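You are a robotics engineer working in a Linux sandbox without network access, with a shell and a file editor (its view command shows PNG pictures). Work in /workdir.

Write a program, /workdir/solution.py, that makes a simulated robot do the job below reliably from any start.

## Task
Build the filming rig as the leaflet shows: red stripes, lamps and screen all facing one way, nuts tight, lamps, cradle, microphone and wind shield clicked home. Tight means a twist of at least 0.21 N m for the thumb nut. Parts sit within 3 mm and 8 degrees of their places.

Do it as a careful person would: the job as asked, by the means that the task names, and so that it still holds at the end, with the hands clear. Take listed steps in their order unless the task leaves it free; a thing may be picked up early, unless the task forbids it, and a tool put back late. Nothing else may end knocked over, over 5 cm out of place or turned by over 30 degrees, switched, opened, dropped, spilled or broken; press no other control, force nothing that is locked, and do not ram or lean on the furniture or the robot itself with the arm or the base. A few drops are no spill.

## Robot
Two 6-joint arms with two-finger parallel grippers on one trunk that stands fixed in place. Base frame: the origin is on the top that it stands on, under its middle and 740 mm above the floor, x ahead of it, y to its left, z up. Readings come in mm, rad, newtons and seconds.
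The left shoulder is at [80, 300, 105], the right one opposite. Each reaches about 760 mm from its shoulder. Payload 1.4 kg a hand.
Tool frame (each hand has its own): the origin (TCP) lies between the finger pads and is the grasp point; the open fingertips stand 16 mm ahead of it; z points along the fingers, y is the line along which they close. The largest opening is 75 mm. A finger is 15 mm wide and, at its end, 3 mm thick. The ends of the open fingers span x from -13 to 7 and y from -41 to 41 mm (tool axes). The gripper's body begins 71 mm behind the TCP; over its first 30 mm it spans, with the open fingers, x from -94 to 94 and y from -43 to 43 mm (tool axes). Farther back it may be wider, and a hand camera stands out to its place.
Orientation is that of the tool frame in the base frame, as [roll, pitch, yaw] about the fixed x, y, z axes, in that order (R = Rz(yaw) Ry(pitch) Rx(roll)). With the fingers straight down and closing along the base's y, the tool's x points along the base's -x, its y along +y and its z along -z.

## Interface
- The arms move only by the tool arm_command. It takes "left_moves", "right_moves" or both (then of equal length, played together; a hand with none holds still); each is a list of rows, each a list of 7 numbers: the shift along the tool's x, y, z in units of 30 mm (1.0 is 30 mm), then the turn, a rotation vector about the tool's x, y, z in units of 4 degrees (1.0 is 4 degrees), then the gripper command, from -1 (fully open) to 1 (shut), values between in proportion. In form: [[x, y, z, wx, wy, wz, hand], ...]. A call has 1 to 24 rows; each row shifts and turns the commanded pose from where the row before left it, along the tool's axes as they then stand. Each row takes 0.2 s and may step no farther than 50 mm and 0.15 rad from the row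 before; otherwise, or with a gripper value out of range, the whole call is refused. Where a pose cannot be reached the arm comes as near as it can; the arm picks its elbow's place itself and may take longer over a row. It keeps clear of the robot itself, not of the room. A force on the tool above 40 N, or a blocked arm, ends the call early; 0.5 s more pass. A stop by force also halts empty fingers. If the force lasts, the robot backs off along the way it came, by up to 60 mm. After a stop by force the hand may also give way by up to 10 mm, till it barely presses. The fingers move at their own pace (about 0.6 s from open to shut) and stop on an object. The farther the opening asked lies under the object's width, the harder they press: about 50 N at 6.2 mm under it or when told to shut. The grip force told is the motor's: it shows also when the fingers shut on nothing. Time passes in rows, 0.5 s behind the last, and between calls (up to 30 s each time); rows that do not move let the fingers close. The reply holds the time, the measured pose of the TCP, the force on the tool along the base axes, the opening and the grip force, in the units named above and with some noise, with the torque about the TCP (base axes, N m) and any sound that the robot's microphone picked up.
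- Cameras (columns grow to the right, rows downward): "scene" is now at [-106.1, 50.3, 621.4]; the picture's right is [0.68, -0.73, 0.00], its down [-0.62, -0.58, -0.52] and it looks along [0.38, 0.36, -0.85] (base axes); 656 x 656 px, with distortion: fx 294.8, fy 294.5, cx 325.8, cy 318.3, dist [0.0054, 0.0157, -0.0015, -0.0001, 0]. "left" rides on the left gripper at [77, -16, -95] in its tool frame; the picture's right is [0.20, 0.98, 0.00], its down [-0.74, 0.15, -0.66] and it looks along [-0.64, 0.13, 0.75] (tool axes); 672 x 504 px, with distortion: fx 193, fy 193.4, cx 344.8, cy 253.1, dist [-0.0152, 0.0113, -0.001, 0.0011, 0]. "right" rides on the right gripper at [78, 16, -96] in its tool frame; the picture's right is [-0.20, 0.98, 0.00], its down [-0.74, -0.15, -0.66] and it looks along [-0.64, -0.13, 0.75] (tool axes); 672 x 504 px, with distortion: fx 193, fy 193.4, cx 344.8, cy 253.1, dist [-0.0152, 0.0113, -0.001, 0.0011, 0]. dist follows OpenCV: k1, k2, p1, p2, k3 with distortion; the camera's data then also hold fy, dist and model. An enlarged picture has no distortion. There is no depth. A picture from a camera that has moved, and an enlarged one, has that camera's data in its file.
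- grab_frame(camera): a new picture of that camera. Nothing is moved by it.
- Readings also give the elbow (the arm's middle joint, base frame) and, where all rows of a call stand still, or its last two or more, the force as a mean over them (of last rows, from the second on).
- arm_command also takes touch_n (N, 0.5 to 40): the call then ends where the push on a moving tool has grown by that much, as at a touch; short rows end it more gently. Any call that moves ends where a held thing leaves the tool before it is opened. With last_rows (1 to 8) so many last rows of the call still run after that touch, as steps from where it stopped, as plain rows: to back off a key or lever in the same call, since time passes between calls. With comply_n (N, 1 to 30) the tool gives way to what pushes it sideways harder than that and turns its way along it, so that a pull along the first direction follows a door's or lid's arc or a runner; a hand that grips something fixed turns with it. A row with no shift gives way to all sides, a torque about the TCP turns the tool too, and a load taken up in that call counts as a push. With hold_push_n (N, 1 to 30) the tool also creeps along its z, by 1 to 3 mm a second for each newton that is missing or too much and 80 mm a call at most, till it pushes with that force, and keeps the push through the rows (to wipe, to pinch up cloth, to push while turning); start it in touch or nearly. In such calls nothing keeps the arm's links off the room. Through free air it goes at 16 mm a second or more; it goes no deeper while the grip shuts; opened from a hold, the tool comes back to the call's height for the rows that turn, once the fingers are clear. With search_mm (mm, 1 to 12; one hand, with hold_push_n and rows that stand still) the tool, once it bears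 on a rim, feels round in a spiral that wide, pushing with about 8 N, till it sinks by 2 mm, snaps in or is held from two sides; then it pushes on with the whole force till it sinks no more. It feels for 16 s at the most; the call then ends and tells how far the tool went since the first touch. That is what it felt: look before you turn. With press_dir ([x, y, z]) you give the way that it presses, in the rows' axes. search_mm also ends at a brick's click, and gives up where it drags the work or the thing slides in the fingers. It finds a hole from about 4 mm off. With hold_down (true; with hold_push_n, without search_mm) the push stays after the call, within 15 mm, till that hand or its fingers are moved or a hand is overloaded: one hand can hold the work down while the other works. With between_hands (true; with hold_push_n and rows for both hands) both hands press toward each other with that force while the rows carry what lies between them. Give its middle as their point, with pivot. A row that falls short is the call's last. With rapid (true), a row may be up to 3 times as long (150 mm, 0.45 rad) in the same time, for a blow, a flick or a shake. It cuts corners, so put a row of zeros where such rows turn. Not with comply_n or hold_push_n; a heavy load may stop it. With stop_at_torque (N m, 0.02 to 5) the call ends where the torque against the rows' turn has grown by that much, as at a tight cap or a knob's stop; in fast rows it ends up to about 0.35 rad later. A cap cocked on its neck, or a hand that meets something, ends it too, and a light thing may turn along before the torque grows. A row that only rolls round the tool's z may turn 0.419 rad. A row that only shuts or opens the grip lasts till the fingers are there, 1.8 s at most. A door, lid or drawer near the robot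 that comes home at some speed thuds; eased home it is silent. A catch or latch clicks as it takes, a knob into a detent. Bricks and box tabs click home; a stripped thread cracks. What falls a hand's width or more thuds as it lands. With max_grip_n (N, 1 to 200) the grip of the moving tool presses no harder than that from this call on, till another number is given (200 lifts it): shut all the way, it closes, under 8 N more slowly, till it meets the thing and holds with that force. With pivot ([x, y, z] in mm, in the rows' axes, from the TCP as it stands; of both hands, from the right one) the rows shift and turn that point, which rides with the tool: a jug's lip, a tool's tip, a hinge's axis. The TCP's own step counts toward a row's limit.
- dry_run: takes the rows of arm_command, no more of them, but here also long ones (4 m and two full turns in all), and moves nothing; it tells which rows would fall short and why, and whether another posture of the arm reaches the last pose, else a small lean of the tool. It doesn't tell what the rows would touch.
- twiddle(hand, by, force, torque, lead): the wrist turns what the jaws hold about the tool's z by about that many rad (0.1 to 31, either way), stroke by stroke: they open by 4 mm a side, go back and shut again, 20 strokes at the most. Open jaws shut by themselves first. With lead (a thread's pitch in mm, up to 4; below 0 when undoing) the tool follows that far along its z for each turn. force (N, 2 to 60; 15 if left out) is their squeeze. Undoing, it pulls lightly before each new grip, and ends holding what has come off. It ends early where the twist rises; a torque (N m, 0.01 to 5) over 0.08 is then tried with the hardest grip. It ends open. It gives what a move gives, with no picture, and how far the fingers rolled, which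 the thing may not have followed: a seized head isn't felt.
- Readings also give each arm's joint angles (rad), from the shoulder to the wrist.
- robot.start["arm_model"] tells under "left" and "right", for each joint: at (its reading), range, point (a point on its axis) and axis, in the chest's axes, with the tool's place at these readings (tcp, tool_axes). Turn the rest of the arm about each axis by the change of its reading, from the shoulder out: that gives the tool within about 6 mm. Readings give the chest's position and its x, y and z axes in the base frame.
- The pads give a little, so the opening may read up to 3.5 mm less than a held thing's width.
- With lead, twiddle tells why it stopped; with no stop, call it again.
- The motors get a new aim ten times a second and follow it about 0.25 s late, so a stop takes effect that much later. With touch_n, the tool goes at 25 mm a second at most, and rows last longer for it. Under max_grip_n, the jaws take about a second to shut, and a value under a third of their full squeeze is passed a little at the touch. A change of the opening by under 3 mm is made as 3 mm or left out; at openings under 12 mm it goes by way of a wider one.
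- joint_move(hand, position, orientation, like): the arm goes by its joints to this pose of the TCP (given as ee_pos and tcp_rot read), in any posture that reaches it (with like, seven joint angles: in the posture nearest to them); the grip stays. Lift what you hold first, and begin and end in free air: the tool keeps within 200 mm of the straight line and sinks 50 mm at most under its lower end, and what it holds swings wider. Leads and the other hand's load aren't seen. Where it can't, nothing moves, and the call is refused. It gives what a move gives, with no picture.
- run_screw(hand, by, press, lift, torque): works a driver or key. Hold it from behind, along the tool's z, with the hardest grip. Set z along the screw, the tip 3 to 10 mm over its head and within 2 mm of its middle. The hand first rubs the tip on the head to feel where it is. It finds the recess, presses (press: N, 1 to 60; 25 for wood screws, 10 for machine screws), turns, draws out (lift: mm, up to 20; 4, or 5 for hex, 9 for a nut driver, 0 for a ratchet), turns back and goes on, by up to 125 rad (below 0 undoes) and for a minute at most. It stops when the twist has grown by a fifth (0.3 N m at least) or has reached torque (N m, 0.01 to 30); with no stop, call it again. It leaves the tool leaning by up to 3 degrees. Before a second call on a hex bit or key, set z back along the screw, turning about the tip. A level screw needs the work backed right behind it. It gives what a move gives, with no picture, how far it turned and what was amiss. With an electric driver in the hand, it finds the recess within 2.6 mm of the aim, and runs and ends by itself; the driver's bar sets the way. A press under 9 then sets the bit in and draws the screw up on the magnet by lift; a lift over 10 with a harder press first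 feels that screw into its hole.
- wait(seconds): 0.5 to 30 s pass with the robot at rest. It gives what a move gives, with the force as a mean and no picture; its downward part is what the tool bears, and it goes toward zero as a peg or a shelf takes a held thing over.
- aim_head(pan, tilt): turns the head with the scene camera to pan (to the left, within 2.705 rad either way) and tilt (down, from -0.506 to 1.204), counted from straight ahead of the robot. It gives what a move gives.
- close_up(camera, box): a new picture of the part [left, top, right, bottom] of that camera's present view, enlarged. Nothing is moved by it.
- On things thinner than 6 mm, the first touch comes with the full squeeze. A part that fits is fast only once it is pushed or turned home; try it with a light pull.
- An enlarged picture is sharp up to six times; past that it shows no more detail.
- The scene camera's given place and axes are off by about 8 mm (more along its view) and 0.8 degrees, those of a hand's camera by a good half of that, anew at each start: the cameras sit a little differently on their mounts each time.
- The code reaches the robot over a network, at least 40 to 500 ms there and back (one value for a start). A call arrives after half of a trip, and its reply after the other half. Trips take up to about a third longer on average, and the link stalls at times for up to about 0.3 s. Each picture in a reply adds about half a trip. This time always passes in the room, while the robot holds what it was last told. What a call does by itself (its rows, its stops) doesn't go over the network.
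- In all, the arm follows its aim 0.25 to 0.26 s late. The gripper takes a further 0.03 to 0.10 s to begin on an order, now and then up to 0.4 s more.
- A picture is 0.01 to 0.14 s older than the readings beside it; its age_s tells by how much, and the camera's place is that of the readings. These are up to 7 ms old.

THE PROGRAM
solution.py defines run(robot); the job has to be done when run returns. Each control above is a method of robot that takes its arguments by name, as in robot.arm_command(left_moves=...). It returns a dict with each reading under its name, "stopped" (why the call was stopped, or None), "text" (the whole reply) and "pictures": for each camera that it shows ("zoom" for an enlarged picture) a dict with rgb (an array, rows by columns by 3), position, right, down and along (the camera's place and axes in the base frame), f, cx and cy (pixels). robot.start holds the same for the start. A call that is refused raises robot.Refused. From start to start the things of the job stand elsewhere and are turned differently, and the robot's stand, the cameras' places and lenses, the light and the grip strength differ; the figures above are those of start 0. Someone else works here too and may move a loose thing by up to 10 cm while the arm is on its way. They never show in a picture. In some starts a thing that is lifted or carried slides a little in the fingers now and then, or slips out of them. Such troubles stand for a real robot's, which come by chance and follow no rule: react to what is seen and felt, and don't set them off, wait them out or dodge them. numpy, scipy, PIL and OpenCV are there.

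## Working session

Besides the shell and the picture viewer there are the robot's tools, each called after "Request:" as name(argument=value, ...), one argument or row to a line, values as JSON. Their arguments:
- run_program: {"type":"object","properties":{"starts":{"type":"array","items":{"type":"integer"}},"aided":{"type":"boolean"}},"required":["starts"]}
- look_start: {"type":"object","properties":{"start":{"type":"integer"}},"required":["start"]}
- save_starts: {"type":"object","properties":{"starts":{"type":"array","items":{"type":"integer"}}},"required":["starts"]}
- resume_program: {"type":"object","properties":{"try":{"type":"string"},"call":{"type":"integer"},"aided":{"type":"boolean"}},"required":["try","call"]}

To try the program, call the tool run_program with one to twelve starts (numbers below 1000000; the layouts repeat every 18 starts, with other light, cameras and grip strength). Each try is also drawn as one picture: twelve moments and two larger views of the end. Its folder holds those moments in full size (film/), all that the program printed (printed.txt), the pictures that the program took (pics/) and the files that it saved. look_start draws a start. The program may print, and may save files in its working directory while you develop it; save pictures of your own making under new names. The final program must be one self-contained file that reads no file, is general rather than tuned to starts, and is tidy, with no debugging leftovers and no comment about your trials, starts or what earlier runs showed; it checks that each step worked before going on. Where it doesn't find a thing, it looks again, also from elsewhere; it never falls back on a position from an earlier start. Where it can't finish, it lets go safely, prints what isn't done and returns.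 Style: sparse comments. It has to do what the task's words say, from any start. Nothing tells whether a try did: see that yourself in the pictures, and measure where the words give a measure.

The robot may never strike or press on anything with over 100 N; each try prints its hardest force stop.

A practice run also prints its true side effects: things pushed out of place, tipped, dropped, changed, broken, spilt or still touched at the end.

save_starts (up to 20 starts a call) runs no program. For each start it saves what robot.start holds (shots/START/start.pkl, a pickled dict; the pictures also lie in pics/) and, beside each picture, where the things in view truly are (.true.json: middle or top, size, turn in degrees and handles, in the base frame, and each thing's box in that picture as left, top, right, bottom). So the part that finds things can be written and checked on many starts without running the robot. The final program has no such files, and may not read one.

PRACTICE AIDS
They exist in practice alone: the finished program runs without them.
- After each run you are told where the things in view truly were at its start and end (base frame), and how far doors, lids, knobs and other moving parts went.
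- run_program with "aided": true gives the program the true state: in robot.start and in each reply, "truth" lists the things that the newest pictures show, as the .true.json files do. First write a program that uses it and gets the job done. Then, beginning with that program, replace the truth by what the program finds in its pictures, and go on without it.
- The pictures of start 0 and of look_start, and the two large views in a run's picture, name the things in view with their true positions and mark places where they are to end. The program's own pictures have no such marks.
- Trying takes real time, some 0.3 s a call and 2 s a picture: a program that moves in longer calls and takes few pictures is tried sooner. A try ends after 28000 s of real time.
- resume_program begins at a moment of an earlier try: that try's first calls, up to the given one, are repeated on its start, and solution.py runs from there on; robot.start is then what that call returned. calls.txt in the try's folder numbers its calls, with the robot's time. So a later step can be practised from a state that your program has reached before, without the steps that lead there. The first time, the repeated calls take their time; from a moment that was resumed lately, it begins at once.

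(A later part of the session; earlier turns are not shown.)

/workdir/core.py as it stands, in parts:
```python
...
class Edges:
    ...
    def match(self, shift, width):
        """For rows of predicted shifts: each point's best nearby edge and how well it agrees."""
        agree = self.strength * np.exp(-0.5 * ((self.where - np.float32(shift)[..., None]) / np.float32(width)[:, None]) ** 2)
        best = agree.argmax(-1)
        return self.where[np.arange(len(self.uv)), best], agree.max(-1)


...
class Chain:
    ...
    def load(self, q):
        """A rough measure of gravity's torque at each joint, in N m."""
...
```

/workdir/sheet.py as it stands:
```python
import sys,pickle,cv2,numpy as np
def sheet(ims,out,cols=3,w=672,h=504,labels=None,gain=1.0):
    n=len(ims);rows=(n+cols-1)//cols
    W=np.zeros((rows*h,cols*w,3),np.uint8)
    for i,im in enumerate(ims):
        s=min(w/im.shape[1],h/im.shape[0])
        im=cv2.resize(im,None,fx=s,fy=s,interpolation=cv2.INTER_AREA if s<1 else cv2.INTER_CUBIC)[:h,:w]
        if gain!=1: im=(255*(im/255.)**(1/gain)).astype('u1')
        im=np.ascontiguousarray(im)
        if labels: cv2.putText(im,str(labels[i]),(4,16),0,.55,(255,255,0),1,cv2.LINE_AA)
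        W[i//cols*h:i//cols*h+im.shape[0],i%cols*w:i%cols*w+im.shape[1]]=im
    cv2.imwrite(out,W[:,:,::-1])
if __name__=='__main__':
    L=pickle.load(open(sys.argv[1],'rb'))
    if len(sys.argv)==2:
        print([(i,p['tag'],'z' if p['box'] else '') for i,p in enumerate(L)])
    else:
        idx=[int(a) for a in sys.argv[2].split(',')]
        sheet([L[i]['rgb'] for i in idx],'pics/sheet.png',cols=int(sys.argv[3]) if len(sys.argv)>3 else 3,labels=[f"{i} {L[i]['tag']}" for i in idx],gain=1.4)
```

```bash
cd /workdir && ls runs | tail -20 && cat tr.py ov.py && grep -n "== " runs/023_start2/dev.txt | tail -4 && awk '/14 filter done|15 filter done|== .*filter done/{c++} c>=2' runs/023_start2/dev.txt | cut -c1-200 | head -70
```

```text
015_start2
015_start4
016_start0
017_start0
018_start0
019_start0
020_start0
021_start0
022_start2
022_start3
022_start4
022_start8
023_start0
023_start1
023_start11
023_start2
023_start3
023_start4
023_start7
023_start8
import sys,glob,re
for d in sorted(glob.glob(f'runs/{sys.argv[1]}*')):
    print(d[5:]); last=''; n=0; out=[]
    for l in open(d+'/dev.txt'):
        if m:=re.match(r'\s*\[(\d+)\]',l): n=m.group(1)
        if l.startswith('Trying') or 'SLIP' in l or l.startswith('Stopped'):
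            t=re.sub(r'stopped in row \d+ |; the commanded.*|Trying the |again','',l.strip())[:90]
            if t!=last: out.append(f'{n}:{t}')
            else: out[-1]+='+'
            last=t
    for o in out: print('   ',o)
import sys,glob,cv2
from sheet import sheet
d=sys.argv[1] if sys.argv[1].startswith('/') else glob.glob(f'runs/{sys.argv[1]}*')[0]
fs=sorted(glob.glob(d+'/ov*.jpg'))
if len(sys.argv)<3: print([int(f[-8:-4]) for f in fs]); sys.exit()
sel=[]
for a in sys.argv[2].split(','):
    lo,hi=(a.split('-')*2)[:2]; sel+=[f for f in fs if int(lo)<=int(f[-8:-4])<=int(hi)]
sel=sel[:12];c=int(sys.argv[3]) if len(sys.argv)>3 else min(3,len(sel))
sheet([cv2.imread(f)[:,:,::-1] for f in sel],'pics/sheet.png',cols=c,labels=[f[-8:-4] for f in sel])
747:== [593] t=1074 11 battery done
812:== [648] t=1161 12 battery done
861:== [687] t=1222 13 filter done
897:== [715] t=1262 14 filter done
== [715] t=1262 14 filter done
  [717] t1271 look_from_above/make_way/travel at [297. 559. 160.] F [-0.  0. -1.] gap 55.9 0.1
  [718] t1276 calibrate_right/look_from_above/travel at [142. -83. 205.] F [0. 0. 0.] gap 75.0 0.1
   [719] fit base+15 0.68 moved [18.9 14.2  5.8] 2.9deg 0.8s
  [720] t1283 calibrate_right/look_from_above/travel at [205. 250. 205.] F [2. 5. 2.] gap 75.0 0.1
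   [721] fit base+15 0.80 moved [-4.   6.5 15.8] 1.1deg 0.7s
   [721] fit tray+1 0.85 moved [ 0.5 -0.4 -0.5] 0.4deg 0.0s
  [723] t1292 pick/make_way/travel at [ 411. -298.  148.] F [-0. -0. -0.] gap 75.0 0.0
  [724] t1296 hand_over/pick/travel at [127. 636.  89.] F [4. 5. 4.] gap 24.6 0.1
   [725] fit tray+1 0.58 moved [-1.8  2.7 -0.9] 0.6deg 0.2s
  [726] t1297 pick/move/follow at [129. 636.  85.] F [3. 2. 7.] gap 24.6 0.0
   [727] fit tray+1 0.47 moved [-0.4  0.5  0.2] 0.1deg 0.2s
  [728] t1299 seize/move/follow at [130. 642.  69.] F [5. 0. 7.] gap 24.4 0.1
   [729] fit tray+1 0.44 moved [-1.1  0.2  0.3] 0.1deg 0.2s
   [729] agreement phone 0.52
  [730] t1301 settle/move/follow at [112. 641.  49.] F [2. 0. 3.] gap 24.8 0.0
  [731] t1302 settle/move/follow at [112. 640.  50.] F [-0. -4. -2.] gap 24.8 0.1
  [732] t1303 pick/seize/grip at [109. 642.  49.] F [-0. -1.  0.] gap 0.0 45.4
Trying the phone again: the fingers missed the phone
  [733] t1304 install/recover/grip at [108. 641.  49.] F [ 1. -1.  0.] gap 16.0 0.1
  [734] t1306 back_off/move/follow at [106. 633.  67.] F [ 0. -2. -0.] gap 16.0 0.0
  [735] t1310 look_from_above/make_way/travel at [297. 560. 156.] F [2. 3. 2.] gap 16.0 0.0
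  [736] t1315 calibrate_right/look_from_above/travel at [142. -81. 204.] F [2. 1. 2.] gap 75.0 0.2
   [737] fit base+15 0.65 moved [-0.3  1.5 -0.4] 0.1deg 0.4s
  [738] t1321 calibrate_right/look_from_above/travel at [204. 249. 233.] F [1. 2. 1.] gap 75.0 0.2
   [739] fit base+15 0.74 moved [-1.2  1.7 -0.6] 0.3deg 0.7s
   [739] fit tray+1 0.23 moved [ 0.  0. -0.] 0.0deg 0.2s
  [741] t1331 pick/make_way/travel at [ 412. -297.  148.] F [2. 0. 1.] gap 75.0 0.1
  [742] t1334 hand_over/pick/travel at [117. 636.  86.] F [-0.  1.  1.] gap 23.9 0.2
   [743] fit tray+1 0.13 moved [ 0. -0.  0.] 0.0deg 0.4s
   [743] find tray True [165. 598.  -0.] 14 1.1s
  [744] t1338 hand_over/pick/travel at [100. 628.  86.] F [ 3. -3. -1.] gap 23.7 0.1
   [745] fit tray+1 0.53 moved [-4.8  0.5 -0.2] 1.1deg 0.2s
  [746] t1340 pick/move/follow at [101. 629.  84.] F [2. 6. 5.] gap 23.7 0.0
   [747] fit tray+1 0.50 moved [-1.2  0.4 -0.4] 0.2deg 0.2s
  [748] t1342 seize/move/follow at [ 90. 626.  56.] F [3. 0. 3.] gap 23.7 0.1
   [749] fit tray+1 0.52 moved [3.9 7.  1.2] 5.2deg 0.2s
   [749] agreement phone 0.64
  [750] t1344 settle/move/follow at [ 89. 629.  54.] F [2. 5. 2.] gap 23.7 0.1
  [751] t1345 settle/move/follow at [ 88. 629.  54.] F [ 2. -0.  0.] gap 23.7 0.0
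  [752] t1346 pick/seize/grip at [ 85. 629.  53.] F [-0.  1.  1.] gap 0.0 45.1
Trying the phone again: the fingers missed the phone
  [753] t1347 install/recover/grip at [ 84. 629.  52.] F [2. 0. 0.] gap 16.0 0.0
  [754] t1349 back_off/move/follow at [ 83. 620.  69.] F [ 1. -4. -2.] gap 16.0 0.1
  [755] t1354 look_from_above/make_way/travel at [298. 559. 156.] F [-2. -2. -3.] gap 16.0 0.1
  [756] t1359 calibrate_right/look_from_above/travel at [142. -81. 205.] F [-0.  1.  1.] gap 75.0 0.0
   [757] fit base+15 0.66 moved [ 0.6  1.  -0.4] 0.1deg 0.4s
  [758] t1365 calibrate_right/look_from_above/travel at [205. 249. 239.] F [1. 2. 0.] gap 75.0 0.1
   [759] fit base+15 0.70 moved [-1.5  0.8 -0.6] 0.2deg 0.6s
   [759] fit tray+1 0.28 moved [ 0.  0. -0.] 0.0deg 0.2s
  [761] t1374 pick/make_way/travel at [ 410. -297.  149.] F [-1. -1. -1.] gap 75.0 0.0
  [762] t1378 hand_over/pick/travel at [ 87. 623.  85.] F [1. 2. 0.] gap 23.9 0.1
   [763] fit tray+1 0.42 moved [-0.7  2.1  0.9] 0.9deg 0.2s
  [764] t1380 pick/move/follow at [ 88. 622.  76.] F [-0.  4.  0.] gap 23.9 0.2
   [765] fit tray+1 0.44 moved [0.2 0.4 0.1] 0.2deg 0.2s
  [766] t1382 seize/move/follow at [ 88. 630.  59.] F [1. 5. 4.] gap 23.9 0.0
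   [767] fit tray+1 0.41 moved [ 0.2  0.2 -0. ] 0.0deg 0.2s
   [767] agreement phone 0.36
  [768] t1384 settle/move/follow at [ 89. 630.  57.] F [1. 1. 2.] gap 23.9 0.0
  [769] t1385 settle/move/follow at [ 89. 630.  56.] F [ 1. -2. -1.] gap 23.9 0.0
  [770] t1386 pick/seize/grip at [ 88. 630.  56.] F [ 0. -1. -0.] gap 0.0 44.9
Trying the phone again: the fingers missed the phone
  [771] t1387 install/recover/grip at [ 88. 629.  55.] F [ 0. -2. -1.] gap 16.0 0.1
  [772] t1389 back_off/move/follow at [ 87. 620.  71.] F [-1. -0. -0.] gap 16.0 0.1
  [773] t1394 look_from_above/make_way/travel at [298. 560. 156.] F [3. 2. 1.] gap 16.0 0.1
  [774] t1399 calibrate_right/look_from_above/travel at [142. -82. 205.] F [2. 2. 2.] gap 75.0 0.0
   [775] fit base+15 0.65 moved [ 1.   0.6 -0.5] 0.1deg 0.4s
  [776] t1405 calibrate_right/look_from_above/travel at [205. 250. 236.] F [1. 4. 0.] gap 75.0 0.0
   [777] fit base+15 0.72 moved [-0.4  0.8  0.2] 0.1deg 0.6s
   [777] fit tray+1 0.42 moved [-13.6   3.   -5.4] 0.7deg 0.2s
```

```bash
cd /workdir && python3 ov.py 023_start2 725-749 3 && python3 - <<'E'
import pickle,numpy as np
np.set_printoptions(precision=2,suppress=True,linewidth=190)
s,log=pickle.load(open('runs/023_start2/log.pkl','rb'))
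for n in range(724,734):
    k,kw,r=log[n-1]
    print(n,k,len(kw.get('left_moves',[])),r.get('left_ee_pos'),r.get('left_tcp_rot'),r.get('left_joint angles'),r.get('left_force'),[l for l in r['text'].split('\n') if not l.startswith(('left','right','chest','head','time','truth'))][:3])
    if r.get('truth'): print('     ',[(t['name'],t['centre'],t['yaw']) for t in r['truth'] if 'smart' in t['name'] or 'tray' in t['name']])
E
```

```text
724 arm_command 11 [130.2, 660.5, 96.6] [-3.082, 0.085, -1.44] [-1.426, 0.443, 0.0, 1.384, 1.216, 1.538, 0.274] [4.2, 5.3, 3.8] []
      [('smartphone', [145.0, 585.0, 39.0], 98.0)]
725 grab_frame 0 None None None None ['taken']
      [('smartphone', [145.0, 585.0, 39.0], 98.0)]
726 arm_command 1 [130.4, 662.2, 91.5] [-3.07, 0.087, -1.431] [-1.431, 0.445, 0.0, 1.403, 1.19, 1.525, 0.278] [2.9, 2.3, 6.7] []
      [('smartphone', [145.0, 585.0, 39.0], 98.0)]
727 close_up 0 None None None None ['1.70 times; it has an f, cx and cy of its own']
      [('smartphone', [145.0, 585.0, 39.0], 98.0)]
728 arm_command 4 [131.8, 668.6, 76.9] [-3.081, 0.129, -1.431] [-1.422, 0.438, 0.0, 1.466, 1.094, 1.548, 0.286] [5.2, 0.3, 7.3] []
      [('smartphone', [144.0, 585.0, 39.0], 98.0)]
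729 close_up 0 None None None None ['1.66 times; it has an f, cx and cy of its own']
      [('smartphone', [144.0, 585.0, 39.0], 98.0)]
730 arm_command 2 [112.1, 668.0, 57.1] [3.119, 0.114, -1.435] [-1.438, 0.471, 0.0, 1.497, 1.07, 1.623, 0.267] [2.1, 0.4, 2.6] []
      [('smartphone', [125.0, 582.0, 39.0], 105.0)]
731 arm_command 1 [112.6, 667.0, 58.0] [3.116, 0.108, -1.44] [-1.435, 0.473, 0.0, 1.491, 1.08, 1.625, 0.265] [-0.4, -4.2, -1.6] []
      [('smartphone', [125.0, 582.0, 40.0], 105.0)]
732 arm_command 1 [108.9, 668.3, 57.5] [3.102, 0.117, -1.44] [-1.438, 0.471, 0.0, 1.494, 1.073, 1.641, 0.262] [-0.1, -0.8, 0.0] []
      [('smartphone', [125.0, 582.0, 40.0], 105.0)]
733 arm_command 1 [107.9, 667.9, 56.6] [3.099, 0.112, -1.438] [-1.44, 0.475, 0.0, 1.494, 1.077, 1.641, 0.262] [0.9, -0.9, 0.4] []
      [('smartphone', [125.0, 582.0, 40.0], 105.0)]
```

View /workdir/pics/sheet.png

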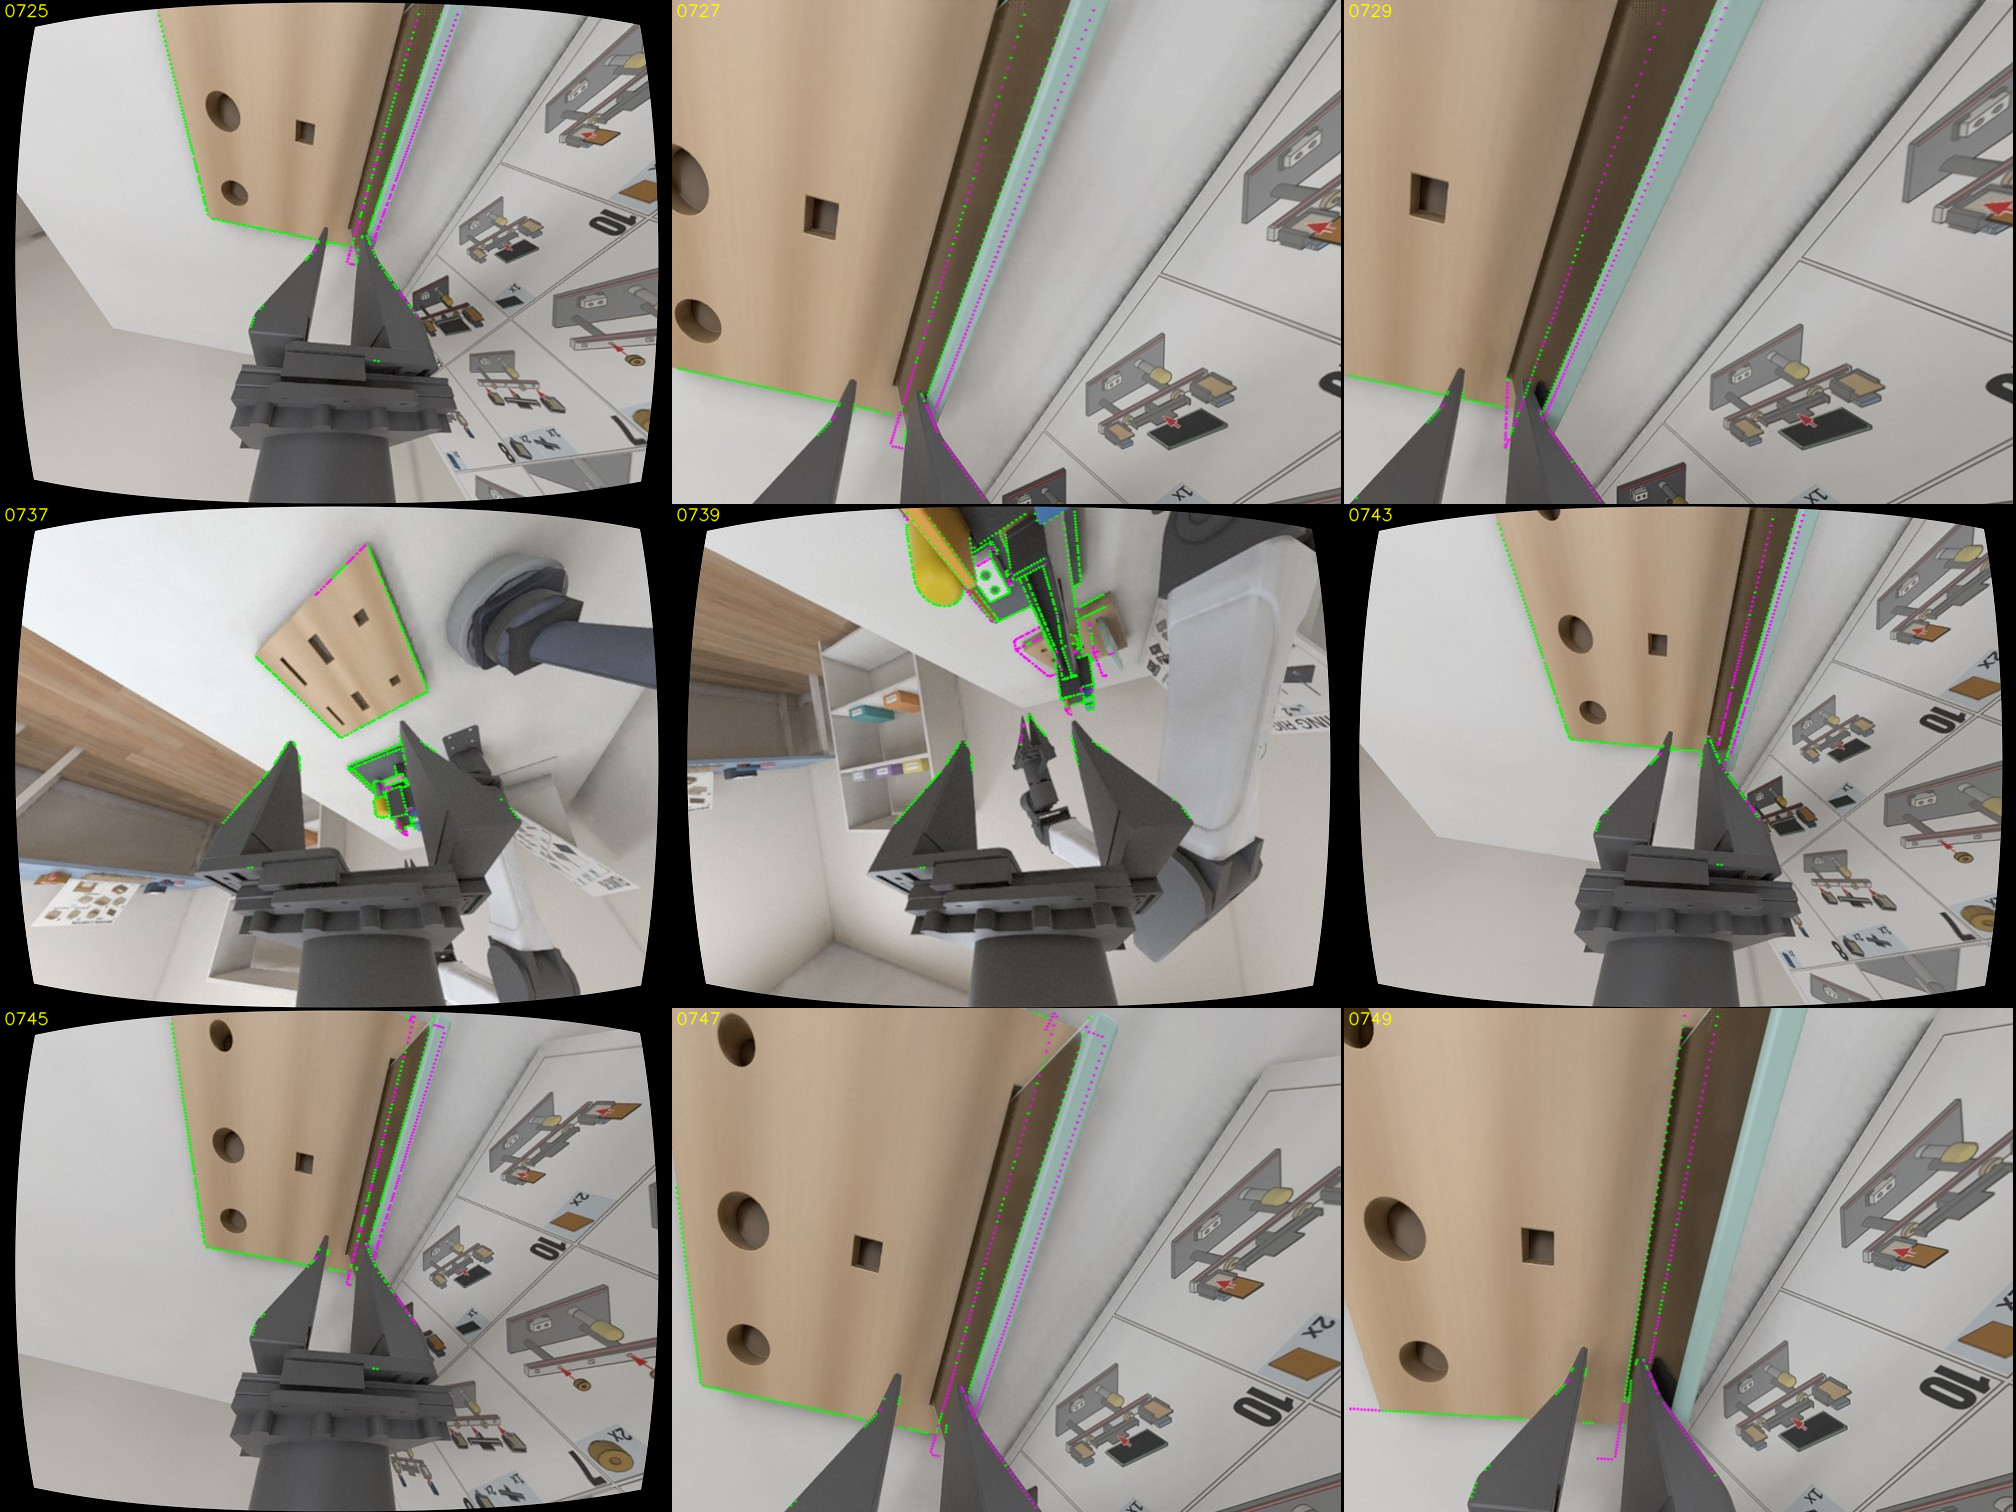

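```bash
cd /workdir && awk '/== .*11 battery done/{c++} c>=1' runs/023_start3/dev.txt | cut -c1-170 | head -64
```

```text
== [760] t=1123 11 battery done
  [761] t1129 look_from_above/make_way/travel at [301. 558. 170.] F [-1.  0. -1.] gap 45.9 0.0
  [762] t1135 calibrate_right/look_from_above/travel at [176. 103. 205.] F [0. 2. 1.] gap 75.1 0.1
   [763] fit base+12 0.46 moved [ 12.  -26.    9.3] 3.6deg 1.1s
   [763] fit tray+3 0.38 moved [-3.3 10.3  2.1] 3.2deg 0.2s
   [763] fit tray+1 0.42 moved [1.3 1.3 1.8] 0.2deg 0.2s
  [764] t1140 fetch/pick/travel at [196. 205.  86.] F [0. 1. 0.] gap 27.5 0.0
   [765] fit base+12 0.44 moved [ -3.4 -10.   -4.7] 1.1deg 0.4s
   [765] fit tray+3 0.21 moved [-0. -0. -0.] 0.0deg 0.3s
   [765] fit tray+1 0.38 moved [7.7 0.5 0.8] 0.7deg 0.2s
  [766] t1142 pick/move/follow at [199. 202.  75.] F [ 1.  2. -1.] gap 27.5 0.0
   [767] fit base+12 0.39 moved [-1.9 -0.4 -2.2] 0.5deg 0.3s
   [767] fit tray+3 0.29 moved [-0. -0. -0.] 0.0deg 0.2s
  [768] t1144 seize/move/follow at [198. 202.  65.] F [-1.  1.  1.] gap 27.5 0.0
   [769] fit base+12 0.39 moved [ 3.  -1.1 -3.5] 0.4deg 0.3s
   [769] fit tray+3 0.18 moved [-0. -0. -0.] 0.0deg 0.2s
   [769] fit tray+1 0.36 moved [ 0.   0.9 -0.1] 1.0deg 0.1s
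   [769] agreement battery 0.17
Trying the battery again: the battery is not between the fingers
  [770] t1146 install/recover/grip at [301. 558. 170.] F [ 0.  0. -0.] gap 54.0 0.1
  [771] t1148 back_off/move/follow at [302. 560. 211.] F [-4. -2. -3.] gap 54.0 0.1
  [772] t1150 pick/make_way/travel at [197. 203. 113.] F [ 1.  3. -0.] gap 27.5 0.1
  [774] t1157 pick/make_way/travel at [ 412. -301.  146.] F [-0.  0. -1.] gap 27.5 0.0
  [775] t1164 calibrate_right/look_from_above/travel at [172. 104. 205.] F [ 0. -1.  0.] gap 27.5 0.0
   [776] fit base+12 0.57 moved [ 1.2 -0.4 -0.7] 0.4deg 0.4s
   [776] fit tray+3 0.38 moved [1.3 9.  0.2] 1.0deg 0.3s
   [776] fit tray+1 0.27 moved [-0. -0.  0.] 0.0deg 0.2s
  [777] t1168 fetch/pick/travel at [200. 207.  85.] F [-0.  1.  1.] gap 27.5 0.2
   [778] fit base+12 0.41 moved [-0.6 -1.4 -5.2] 0.9deg 0.3s
   [778] fit tray+3 0.29 moved [-0. -0. -0.] 0.0deg 0.2s
  [779] t1169 pick/move/follow at [200. 205.  79.] F [-0.  0.  0.] gap 27.5 0.0
   [780] fit base+12 0.36 moved [ 1.3 -0.5  0.7] 0.2deg 0.3s
   [780] fit tray+3 0.26 moved [-0. -0.  0.] 0.0deg 0.2s
  [781] t1171 seize/move/follow at [200. 206.  63.] F [-1. -2.  0.] gap 27.5 0.1
   [782] fit base+12 0.30 moved [-0. -0. -0.] 0.0deg 0.3s
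   [782] fit tray+3 0.22 moved [-0. -0. -0.] 0.0deg 0.3s
   [782] agreement battery 0.38
  [783] t1173 settle/move/follow at [200. 205.  57.] F [ 0. -0.  1.] gap 27.5 0.1
  [784] t1174 settle/move/follow at [200. 205.  55.] F [-0.  0.  0.] gap 27.5 0.2
  [785] t1175 pick/seize/grip at [200. 205.  55.] F [-0. -1. -1.] gap 10.8 59.4
  [786] t1177 back_off/move/follow at [200. 202.  80.] F [ 0. -1. -2.] gap 10.8 59.1 OFF [ 19.3 -56.2 -99.5] [-1.8 -0.4 -0. ]
   [787] fit base+12 0.41 moved [ 3.1 -0.1  1. ] 0.3deg 0.3s
   [787] fit tray+2 0.39 moved [-4.1 -0.8 -2.9] 2.0deg 0.2s
   [787] fit battery+0 0.42 moved [-0.1  9.9  4.7] 6.3deg 0.1s
Trying the battery again: no clear way for the arm
  [788] t1181 back_off/move/follow at [201. 200. 113.] F [-0.  0. -2.] gap 10.8 58.9 OFF [ 19.8 -58.4 -61.5] [ 3.6 -0.4 -0.2]
Trying the battery again: no clear way for the arm
  [789] t1184 back_off/move/follow at [201. 199. 146.] F [ 0.  0. -0.] gap 10.8 59.4 OFF [ 19.9 -58.1 -28.5] [ 2.8 -0.1 -0.5]
  [790] t1187 install/set_in/travel at [183. 253. 224.] F [-2. -3. -2.] gap 10.8 58.7 OFF [ 1.5 -1.7 50.3] [ 3.2 -0.3 -0.1]
   [791] fit base+12 0.31 moved [-0. -0. -0.] 0.0deg 0.6s
   [791] fit battery+0 0.53 moved [-1.3  9.2 -2.1] 9.4deg 0.1s
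   [791] find base True [235. 416.  -0.] 0 0.9s
  [792] t1191 line_up/move/follow at [177. 264. 222.] F [1. 2. 1.] gap 10.8 59.6 OFF [-0.5 -1.2 46. ] [12.8 -1.9  0.1]
   [793] fit base+12 0.75 moved [-2.8 -0.3 -2. ] 0.8deg 0.6s
   [793] fit battery+0 0.53 moved [ 0.1  1.9 -1.8] 2.7deg 0.1s
  [794] t1193 line_up/move/follow at [180. 270. 224.] F [1. 3. 3.] gap 10.8 58.8 OFF [ 1.9  5.1 46.2] [11.  -2.2 -0.4]
   [795] fit base+12 0.74 moved [ 0.8 -0.1 -1.3] 1.2deg 0.4s
   [795] fit battery+0 0.65 moved [ 0.2  1.8 -1.9] 3.0deg 0.1s
  [796] t1194 line_up/move/follow at [178. 264. 213.] F [1. 2. 1.] gap 10.8 58.6 OFF [-2.3 -1.  33. ] [ 5.8 -1.4  0. ]
  [797] t1196 line_up/move/follow at [178. 262. 216.] F [-1. -5. -3.] gap 10.8 59.8 OFF [-2.4 -2.7 35.5] [ 5.8 -1.1  0. ]
  [798] t1197 line_up/move/follow at [180. 264. 222.] F [-1. -5. -4.] gap 10.8 58.9 OFF [-0.1 -0.4 42. ] [ 6.9 -1.5 -0.2]
  [799] t1198 lower/move/follow at [179. 266. 213.] F [-1. -4. -2.] gap 10.8 59.5 OFF [-1.1  1.2 32.1] [ 5.7 -1.1  0.1]
  [800] t1200 lower/move/follow at [181. 270. 213.] F [-1.  2.  2.] gap 10.8 58.3 OFF [ 0.7  5.7 32.6] [ 6.5 -1.2  0.1]
  [801] t1206 set_in/lower/follow at [180. 267. 212.] F [-1. -3. -1.] gap 10.8 59.0 OFF [-0.2  2.2 31.9] [ 5.7 -1.   0.2]
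```

```bash
cd /workdir && python3 ov.py 023_start3 755-800 4
```

```text
(no output)
```

View /workdir/pics/sheet.png

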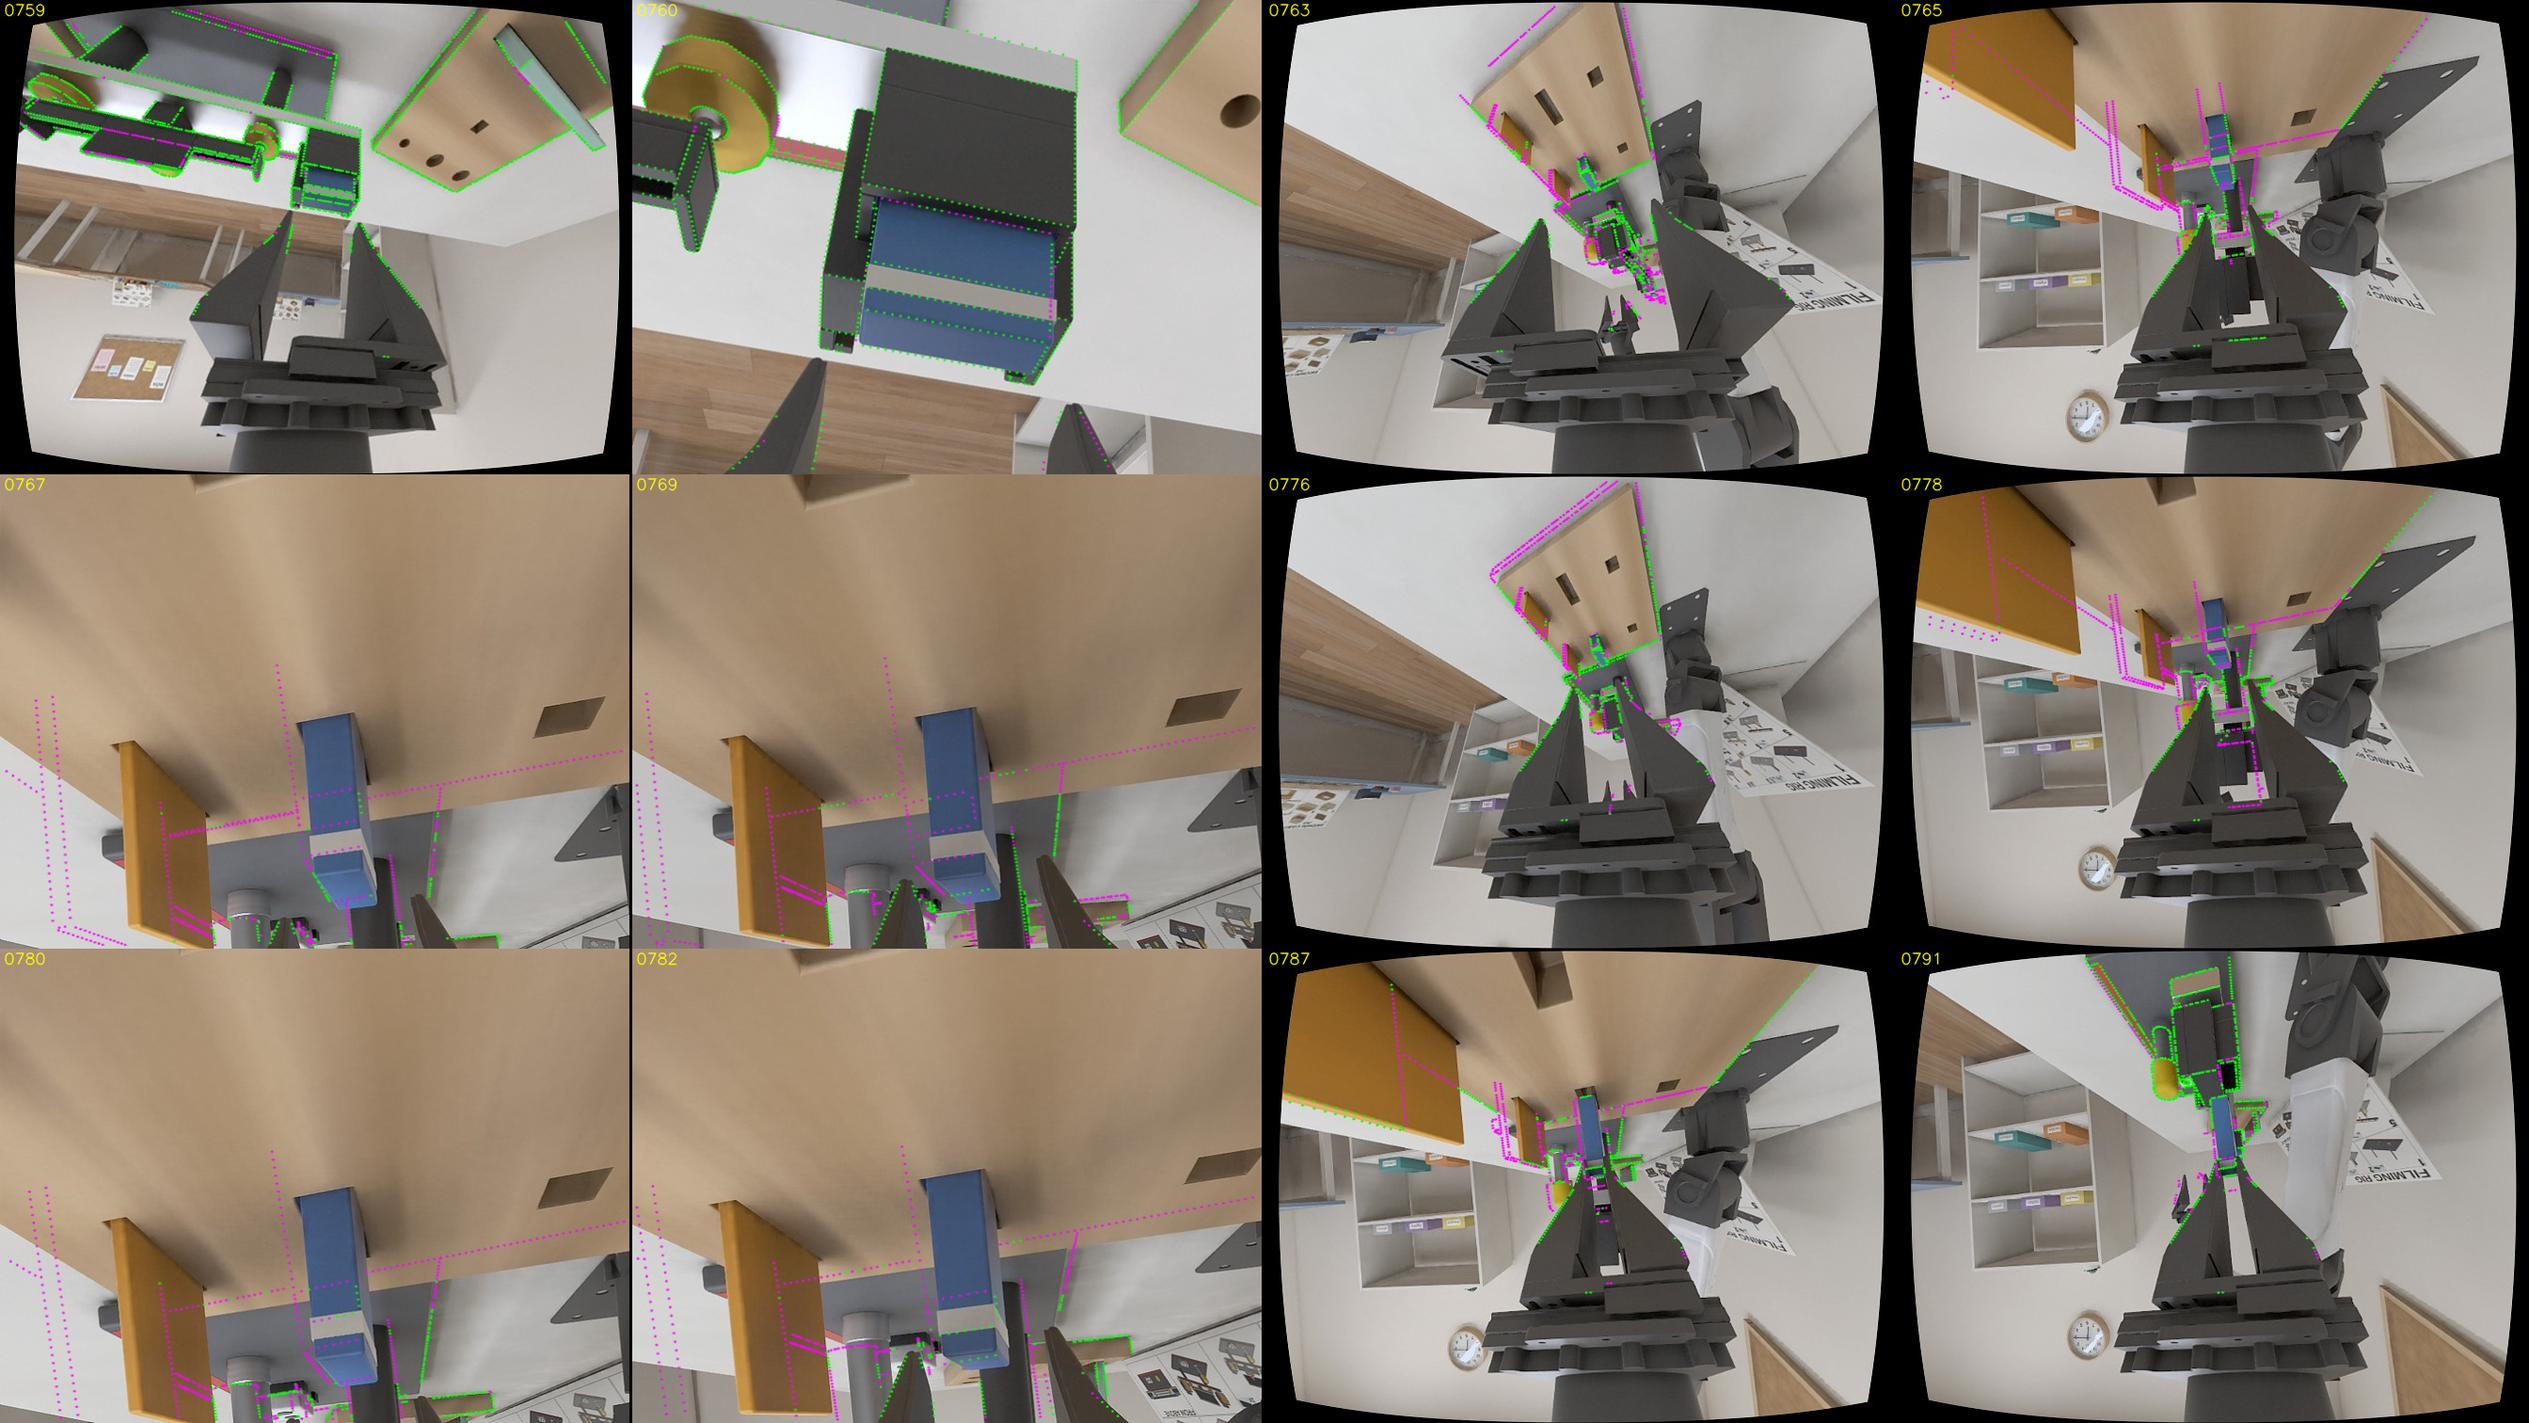

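```bash
cd /workdir && cat > st.py <<'E'
import sys,glob,re,numpy as np,collections
S=collections.defaultdict(list)
for pat in sys.argv[1:]:
  for d in sorted(glob.glob(f'runs/{pat}')):
    who=''
    for l in open(d+'/dev.txt'):
        if m:=re.match(r'\s*\[\d+\] t\d+ (\S+) at',l): who=m.group(1).split('/'); who=next((w for w in who if w not in('install','fetch','move','follow')),who[0])
        if m:=re.match(r'\s*\[(\d+)\] fit (\w+)\+(\d+) ([\d.]+)',l): S['fit',m.group(2)].append(float(m.group(4)))
        if m:=re.match(r'\s*\[(\d+)\] agreement (\w+) ([\d.]+)',l): S['agree',m.group(2),who=='seize'].append(float(m.group(3)))
for k in sorted(S): print(k,len(S[k]),np.percentile(S[k],[0,3,10,25,50,90]).round(2))
E
python3 st.py '023_start0' '023_start1' '023_start11' '023_start7' '023_start4'
```

```text
('agree', 'bar', False) 4 [0.9  0.9  0.9  0.9  0.91 0.94]
('agree', 'bar', True) 4 [0.82 0.82 0.82 0.82 0.83 0.85]
('agree', 'battery', False) 7 [0.75 0.76 0.79 0.82 0.83 0.84]
('agree', 'battery', True) 7 [0.78 0.78 0.79 0.8  0.82 0.84]
('agree', 'cradle', False) 4 [0.79 0.8  0.81 0.85 0.89 0.94]
('agree', 'cradle', True) 4 [0.78 0.78 0.79 0.8  0.8  0.83]
('agree', 'filter', False) 7 [0.71 0.74 0.8  0.86 0.86 0.91]
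('agree', 'filter', True) 7 [0.74 0.75 0.76 0.82 0.89 0.94]
('agree', 'lamp', False) 7 [0.73 0.76 0.83 0.89 0.89 0.91]
('agree', 'lamp', True) 8 [0.84 0.84 0.85 0.85 0.86 0.9 ]
('agree', 'microphone', False) 5 [0.9  0.9  0.9  0.91 0.91 0.93]
('agree', 'microphone', True) 5 [0.81 0.81 0.82 0.84 0.87 0.89]
('agree', 'nut', True) 9 [0.85 0.86 0.88 0.91 0.91 0.92]
('agree', 'phone', False) 4 [0.8  0.81 0.82 0.85 0.87 0.93]
('agree', 'phone', True) 4 [0.83 0.83 0.84 0.86 0.88 0.92]
('agree', 'remote', False) 5 [0.76 0.77 0.78 0.81 0.82 0.83]
('agree', 'remote', True) 5 [0.73 0.73 0.73 0.73 0.74 0.75]
('agree', 'shield', False) 4 [0.93 0.93 0.93 0.94 0.94 0.96]
('agree', 'shield', True) 10 [0.9  0.9  0.9  0.92 0.94 0.94]
('agree', 'tube', False) 8 [0.84 0.84 0.85 0.88 0.89 0.92]
('agree', 'tube', True) 8 [0.87 0.87 0.88 0.88 0.9  0.94]
('fit', 'bar') 38 [0.23 0.48 0.73 0.76 0.77 0.84]
('fit', 'base') 562 [0.56 0.63 0.66 0.7  0.76 0.88]
('fit', 'battery') 30 [0.7  0.7  0.71 0.73 0.79 0.86]
('fit', 'cradle') 22 [0.64 0.65 0.69 0.7  0.71 0.76]
('fit', 'filter') 28 [0.66 0.67 0.81 0.86 0.88 0.92]
('fit', 'lamp') 31 [0.67 0.68 0.7  0.72 0.78 0.84]
('fit', 'microphone') 22 [0.62 0.65 0.68 0.75 0.81 0.84]
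('fit', 'nut') 65 [0.13 0.27 0.81 0.85 0.88 0.92]
('fit', 'phone') 16 [0.76 0.77 0.78 0.82 0.85 0.94]
('fit', 'remote') 35 [0.63 0.65 0.66 0.69 0.73 0.84]
('fit', 'shield') 46 [0.5  0.51 0.56 0.76 0.87 0.94]
('fit', 'tray') 135 [0.01 0.35 0.68 0.74 0.79 0.86]
('fit', 'tube') 34 [0.7  0.73 0.75 0.79 0.84 0.92]
```

```bash
cd /workdir && grep -n "snap\|SOUND" runs/023_start8/dev.txt | tail -3; awk '/== .*8 cradle done/{c++} c>=1' runs/023_start8/dev.txt | cut -c1-170 | head -48; echo; awk '/== .*8 cradle done/{c++} c>=1' runs/023_start4/dev.txt | cut -c1-220 | grep -B12 -A6 SLIP | head -40
```

```text
585:  [467] t851 set_in/move/follow at [181. 403. 125.] F [ 1.  0. 22.] gap 19.1 54.0 OFF [-0.9  0.8 -2.2] [ 0.1  0.5 -0.2] heard: snap
624:   [495] SOUND heard snap
625:  [495] t895 set_in/move/follow at [184. 535. 144.] F [-1. -0. 18.] gap 53.4 53.9 OFF [ 1.  -0.7 -1.9] [-0.3  0.1 -0.2] heard: snap
== [472] t=857 8 cradle done
  [473] t864 fetch/pick/travel at [119. 114. 111.] F [1. 0. 2.] gap 70.2 0.1
   [474] fit base+9 0.70 moved [2.  0.  0.6] 0.3deg 0.3s
   [474] fit tray+6 0.77 moved [ 1.5  0.  -0.8] 0.4deg 0.4s
   [474] fit tray+1 0.26 moved [-0. -0.  0.] 0.0deg 0.2s
  [475] t866 pick/move/follow at [119. 114. 102.] F [-0.  0.  0.] gap 70.2 0.1
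   [476] fit tray+6 0.76 moved [1.2 1.2 0.2] 0.3deg 0.3s
  [477] t868 seize/move/follow at [119. 114.  65.] F [-1. -1.  2.] gap 70.2 0.0
   [478] fit base+9 0.95 moved [-0.   0.3  0.2] 0.1deg 0.1s
   [478] fit tray+6 0.79 moved [ 0.7 -0.5  0.2] 0.1deg 0.3s
   [478] agreement lamp 0.85
  [479] t870 settle/move/follow at [118. 114.  60.] F [ 1. -0.  1.] gap 70.2 0.0
  [480] t871 pick/seize/grip at [119. 114.  60.] F [ 0. -1.  1.] gap 53.4 54.2
  [481] t873 back_off/move/follow at [121. 116.  87.] F [-0.  0. -2.] gap 53.4 54.5
   [482] fit base+9 0.70 moved [ 0.2 -0.1 -0.4] 0.1deg 0.3s
   [482] fit tray+1 0.29 moved [-0. -0.  0.] 0.0deg 0.2s
   [482] fit lamp+0 0.72 moved [ 0.5  0.4 -0.9] 1.8deg 0.2s
  [483] t876 install/set_in/travel at [123. 116. 135.] F [-1. -1. -3.] gap 53.4 54.2
  [485] t884 install/set_in/travel at [180. 537. 222.] F [-0. -2. -2.] gap 53.4 54.6 OFF [ 1.4  8.  76. ] [ 7.2 -3.3  0.3]
  [486] t885 install/set_in/travel at [180. 537. 176.] F [1. 3. 2.] gap 53.4 53.6 OFF [-2.7  2.  28.8] [0.6 0.3 0.4]
   [487] fit base+9 0.77 moved [ 1.7 -1.6 -0.4] 0.4deg 0.5s
   [487] fit lamp+0 0.72 moved [ 0.1  0.  -0. ] 0.1deg 0.2s
  [488] t887 line_up/move/follow at [181. 536. 167.] F [ 1.  1. -1.] gap 53.4 54.6 OFF [-2.3  0.4 20.2] [-0.1  0.7  0.4]
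   [489] fit base+9 0.80 moved [ 1.1 -0.5  0.5] 0.2deg 0.4s
   [489] fit lamp+0 0.79 moved [0.  0.1 0.5] 0.2deg 0.2s
  [490] t889 line_up/move/follow at [182. 536. 162.] F [-1.  1. -0.] gap 53.4 54.1 OFF [-0.5  0.1 15.1] [0.1 0.1 0.2]
   [491] fit base+9 0.81 moved [-0.1 -0.4  0.4] 0.1deg 0.4s
   [491] fit lamp+0 0.79 moved [-0.   0.1  0.1] 0.1deg 0.2s
  [492] t891 line_up/move/follow at [183. 536. 160.] F [-0. -0. -0.] gap 53.4 54.0 OFF [-0.4  0.2 13.7] [0.  0.  0.1]
  [493] t893 lower/move/follow at [184. 536. 149.] F [0. 0. 0.] gap 53.4 54.2 OFF [0.6 0.3 3. ] [-0.   0.  -0.1]
  [494] t894 set_in/move/follow at [184. 536. 146.] F [-0.  0. 12.] gap 53.4 53.8 OFF [ 0.7 -0.3 -0.4] [-0.3 -0.  -0.1]
   [495] SOUND heard snap
  [495] t895 set_in/move/follow at [184. 535. 144.] F [-1. -0. 18.] gap 53.4 53.9 OFF [ 1.  -0.7 -1.9] [-0.3  0.1 -0.2] heard: snap
  [496] t896 set_in/move/follow at [183. 537. 146.] F [ 1. -1. -3.] gap 53.4 54.4 OFF [-0.7  0.7  0.1] [ 0.1  0.3 -0.1]
  [497] t897 install/set_in/grip at [184. 536. 146.] F [1. 1. 0.] gap 63.5 0.1
  [498] t899 back_off/move/follow at [185. 537. 193.] F [ 0. -2. -1.] gap 63.5 0.0
   [499] fit base+10 0.78 moved [-0.  -0.6 -0.6] 0.2deg 0.5s
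   [500] fit base+10 0.80 moved [0.1 0.2 0.2] 0.0deg 0.5s
INSPECT lamp [0.4 0.2 0.9] 0.2
   [500] agreement lamp 0.72
== [500] t=899 9 lamp done
  [501] t903 fetch/pick/travel at [186. 536. 212.] F [-2. -1. -2.] gap 69.6 0.1
  [503] t910 fetch/pick/travel at [168.  31. 111.] F [1. 0. 0.] gap 69.6 0.1
   [504] fit base+10 0.69 moved [2.6 0.8 1.2] 0.6deg 0.4s
   [504] fit tray+5 0.79 moved [-0.1 -0.4  0.8] 0.2deg 0.3s
  [505] t912 pick/move/follow at [167.  31. 102.] F [ 1. -1.  1.] gap 69.6 0.0
   [506] fit tray+5 0.80 moved [-0.   0.4  0.7] 0.0deg 0.3s
  [507] t914 seize/move/follow at [168.  31.  65.] F [-0.  0.  0.] gap 69.6 0.0

  [511] t908 seize/move/follow at [154.  73.  65.] F [-0.  0.  1.] gap 69.2 0.1
   [512] fit base+9 0.67 moved [ 0.5 -0.2  0.2] 0.1deg 0.2s
   [512] fit tray+6 0.78 moved [ 0.6  0.2 -0. ] 0.1deg 0.3s
   [512] agreement lamp 0.85
  [513] t910 settle/move/follow at [154.  73.  60.] F [-1. -0.  1.] gap 69.2 0.1
  [514] t911 pick/seize/grip at [154.  74.  61.] F [ 0. -0.  1.] gap 53.6 50.8
  [515] t913 back_off/move/follow at [154.  73.  87.] F [-0.  1. -2.] gap 53.6 50.8
   [516] fit base+9 0.59 moved [ 1.   0.3 -0. ] 0.2deg 0.4s
   [516] fit lamp+0 0.70 moved [ 0.1 -0.1  0.2] 0.3deg 0.2s
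   [517] STOP stopped in row 4 (left hand): the held thing left the tool; the commanded pose is now the measured one
  [517] t916 install/set_in/travel at [157.  71. 136.] F [-0.  1. -2.] gap 0.0 39.6 stopped in row 4 (left hand): the held thing left the tool; the commanded pose is now the measured one
Trying the lamp again: stopped in row 4 (left hand): the held thing left the tool; the commanded pose is now the measured one
== [517] t=916 9 lamp SLIP
  [518] t918 back_off/move/follow at [156.  71. 166.] F [-1.  1. -2.] gap 0.0 38.8
  [519] t920 <module>/run/grip at [157.  70. 165.] F [-0.  0. -0.] gap 59.5 0.2
  [520] t924 run/look_from_above/travel at [138. 116. 204.] F [-2. -0. -1.] gap 59.5 0.1
   [521] fit base+9 0.67 moved [ 1.9  0.8 -0.6] 0.2deg 0.4s
SLIP 9 lamp 521 [157.  71.  84.] [([141.0, -22.0, 44.0], [54.0, 44.0, 72.0], 90.0), ([131.0, 61.0, 42.0], [54.0, 44.0, 72.0], 89.0)]
  [522] t928 fetch/pick/travel at [155. -20. 109.] F [-0.  4. -1.] gap 69.5 0.0
   [523] fit base+9 0.58 moved [2.3 1.7 0.8] 0.3deg 0.4s
   [523] fit tray+5 0.73 moved [ 0.1 -1.   0.9] 0.2deg 0.4s
  [524] t930 pick/move/follow at [153. -23. 102.] F [-0. -3.  2.] gap 69.5 0.1
   [525] fit tray+5 0.81 moved [0.5 0.4 0.9] 0.1deg 0.4s
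  [526] t932 seize/move/follow at [154. -22.  65.] F [-1. -0.  1.] gap 69.5 0.1
```

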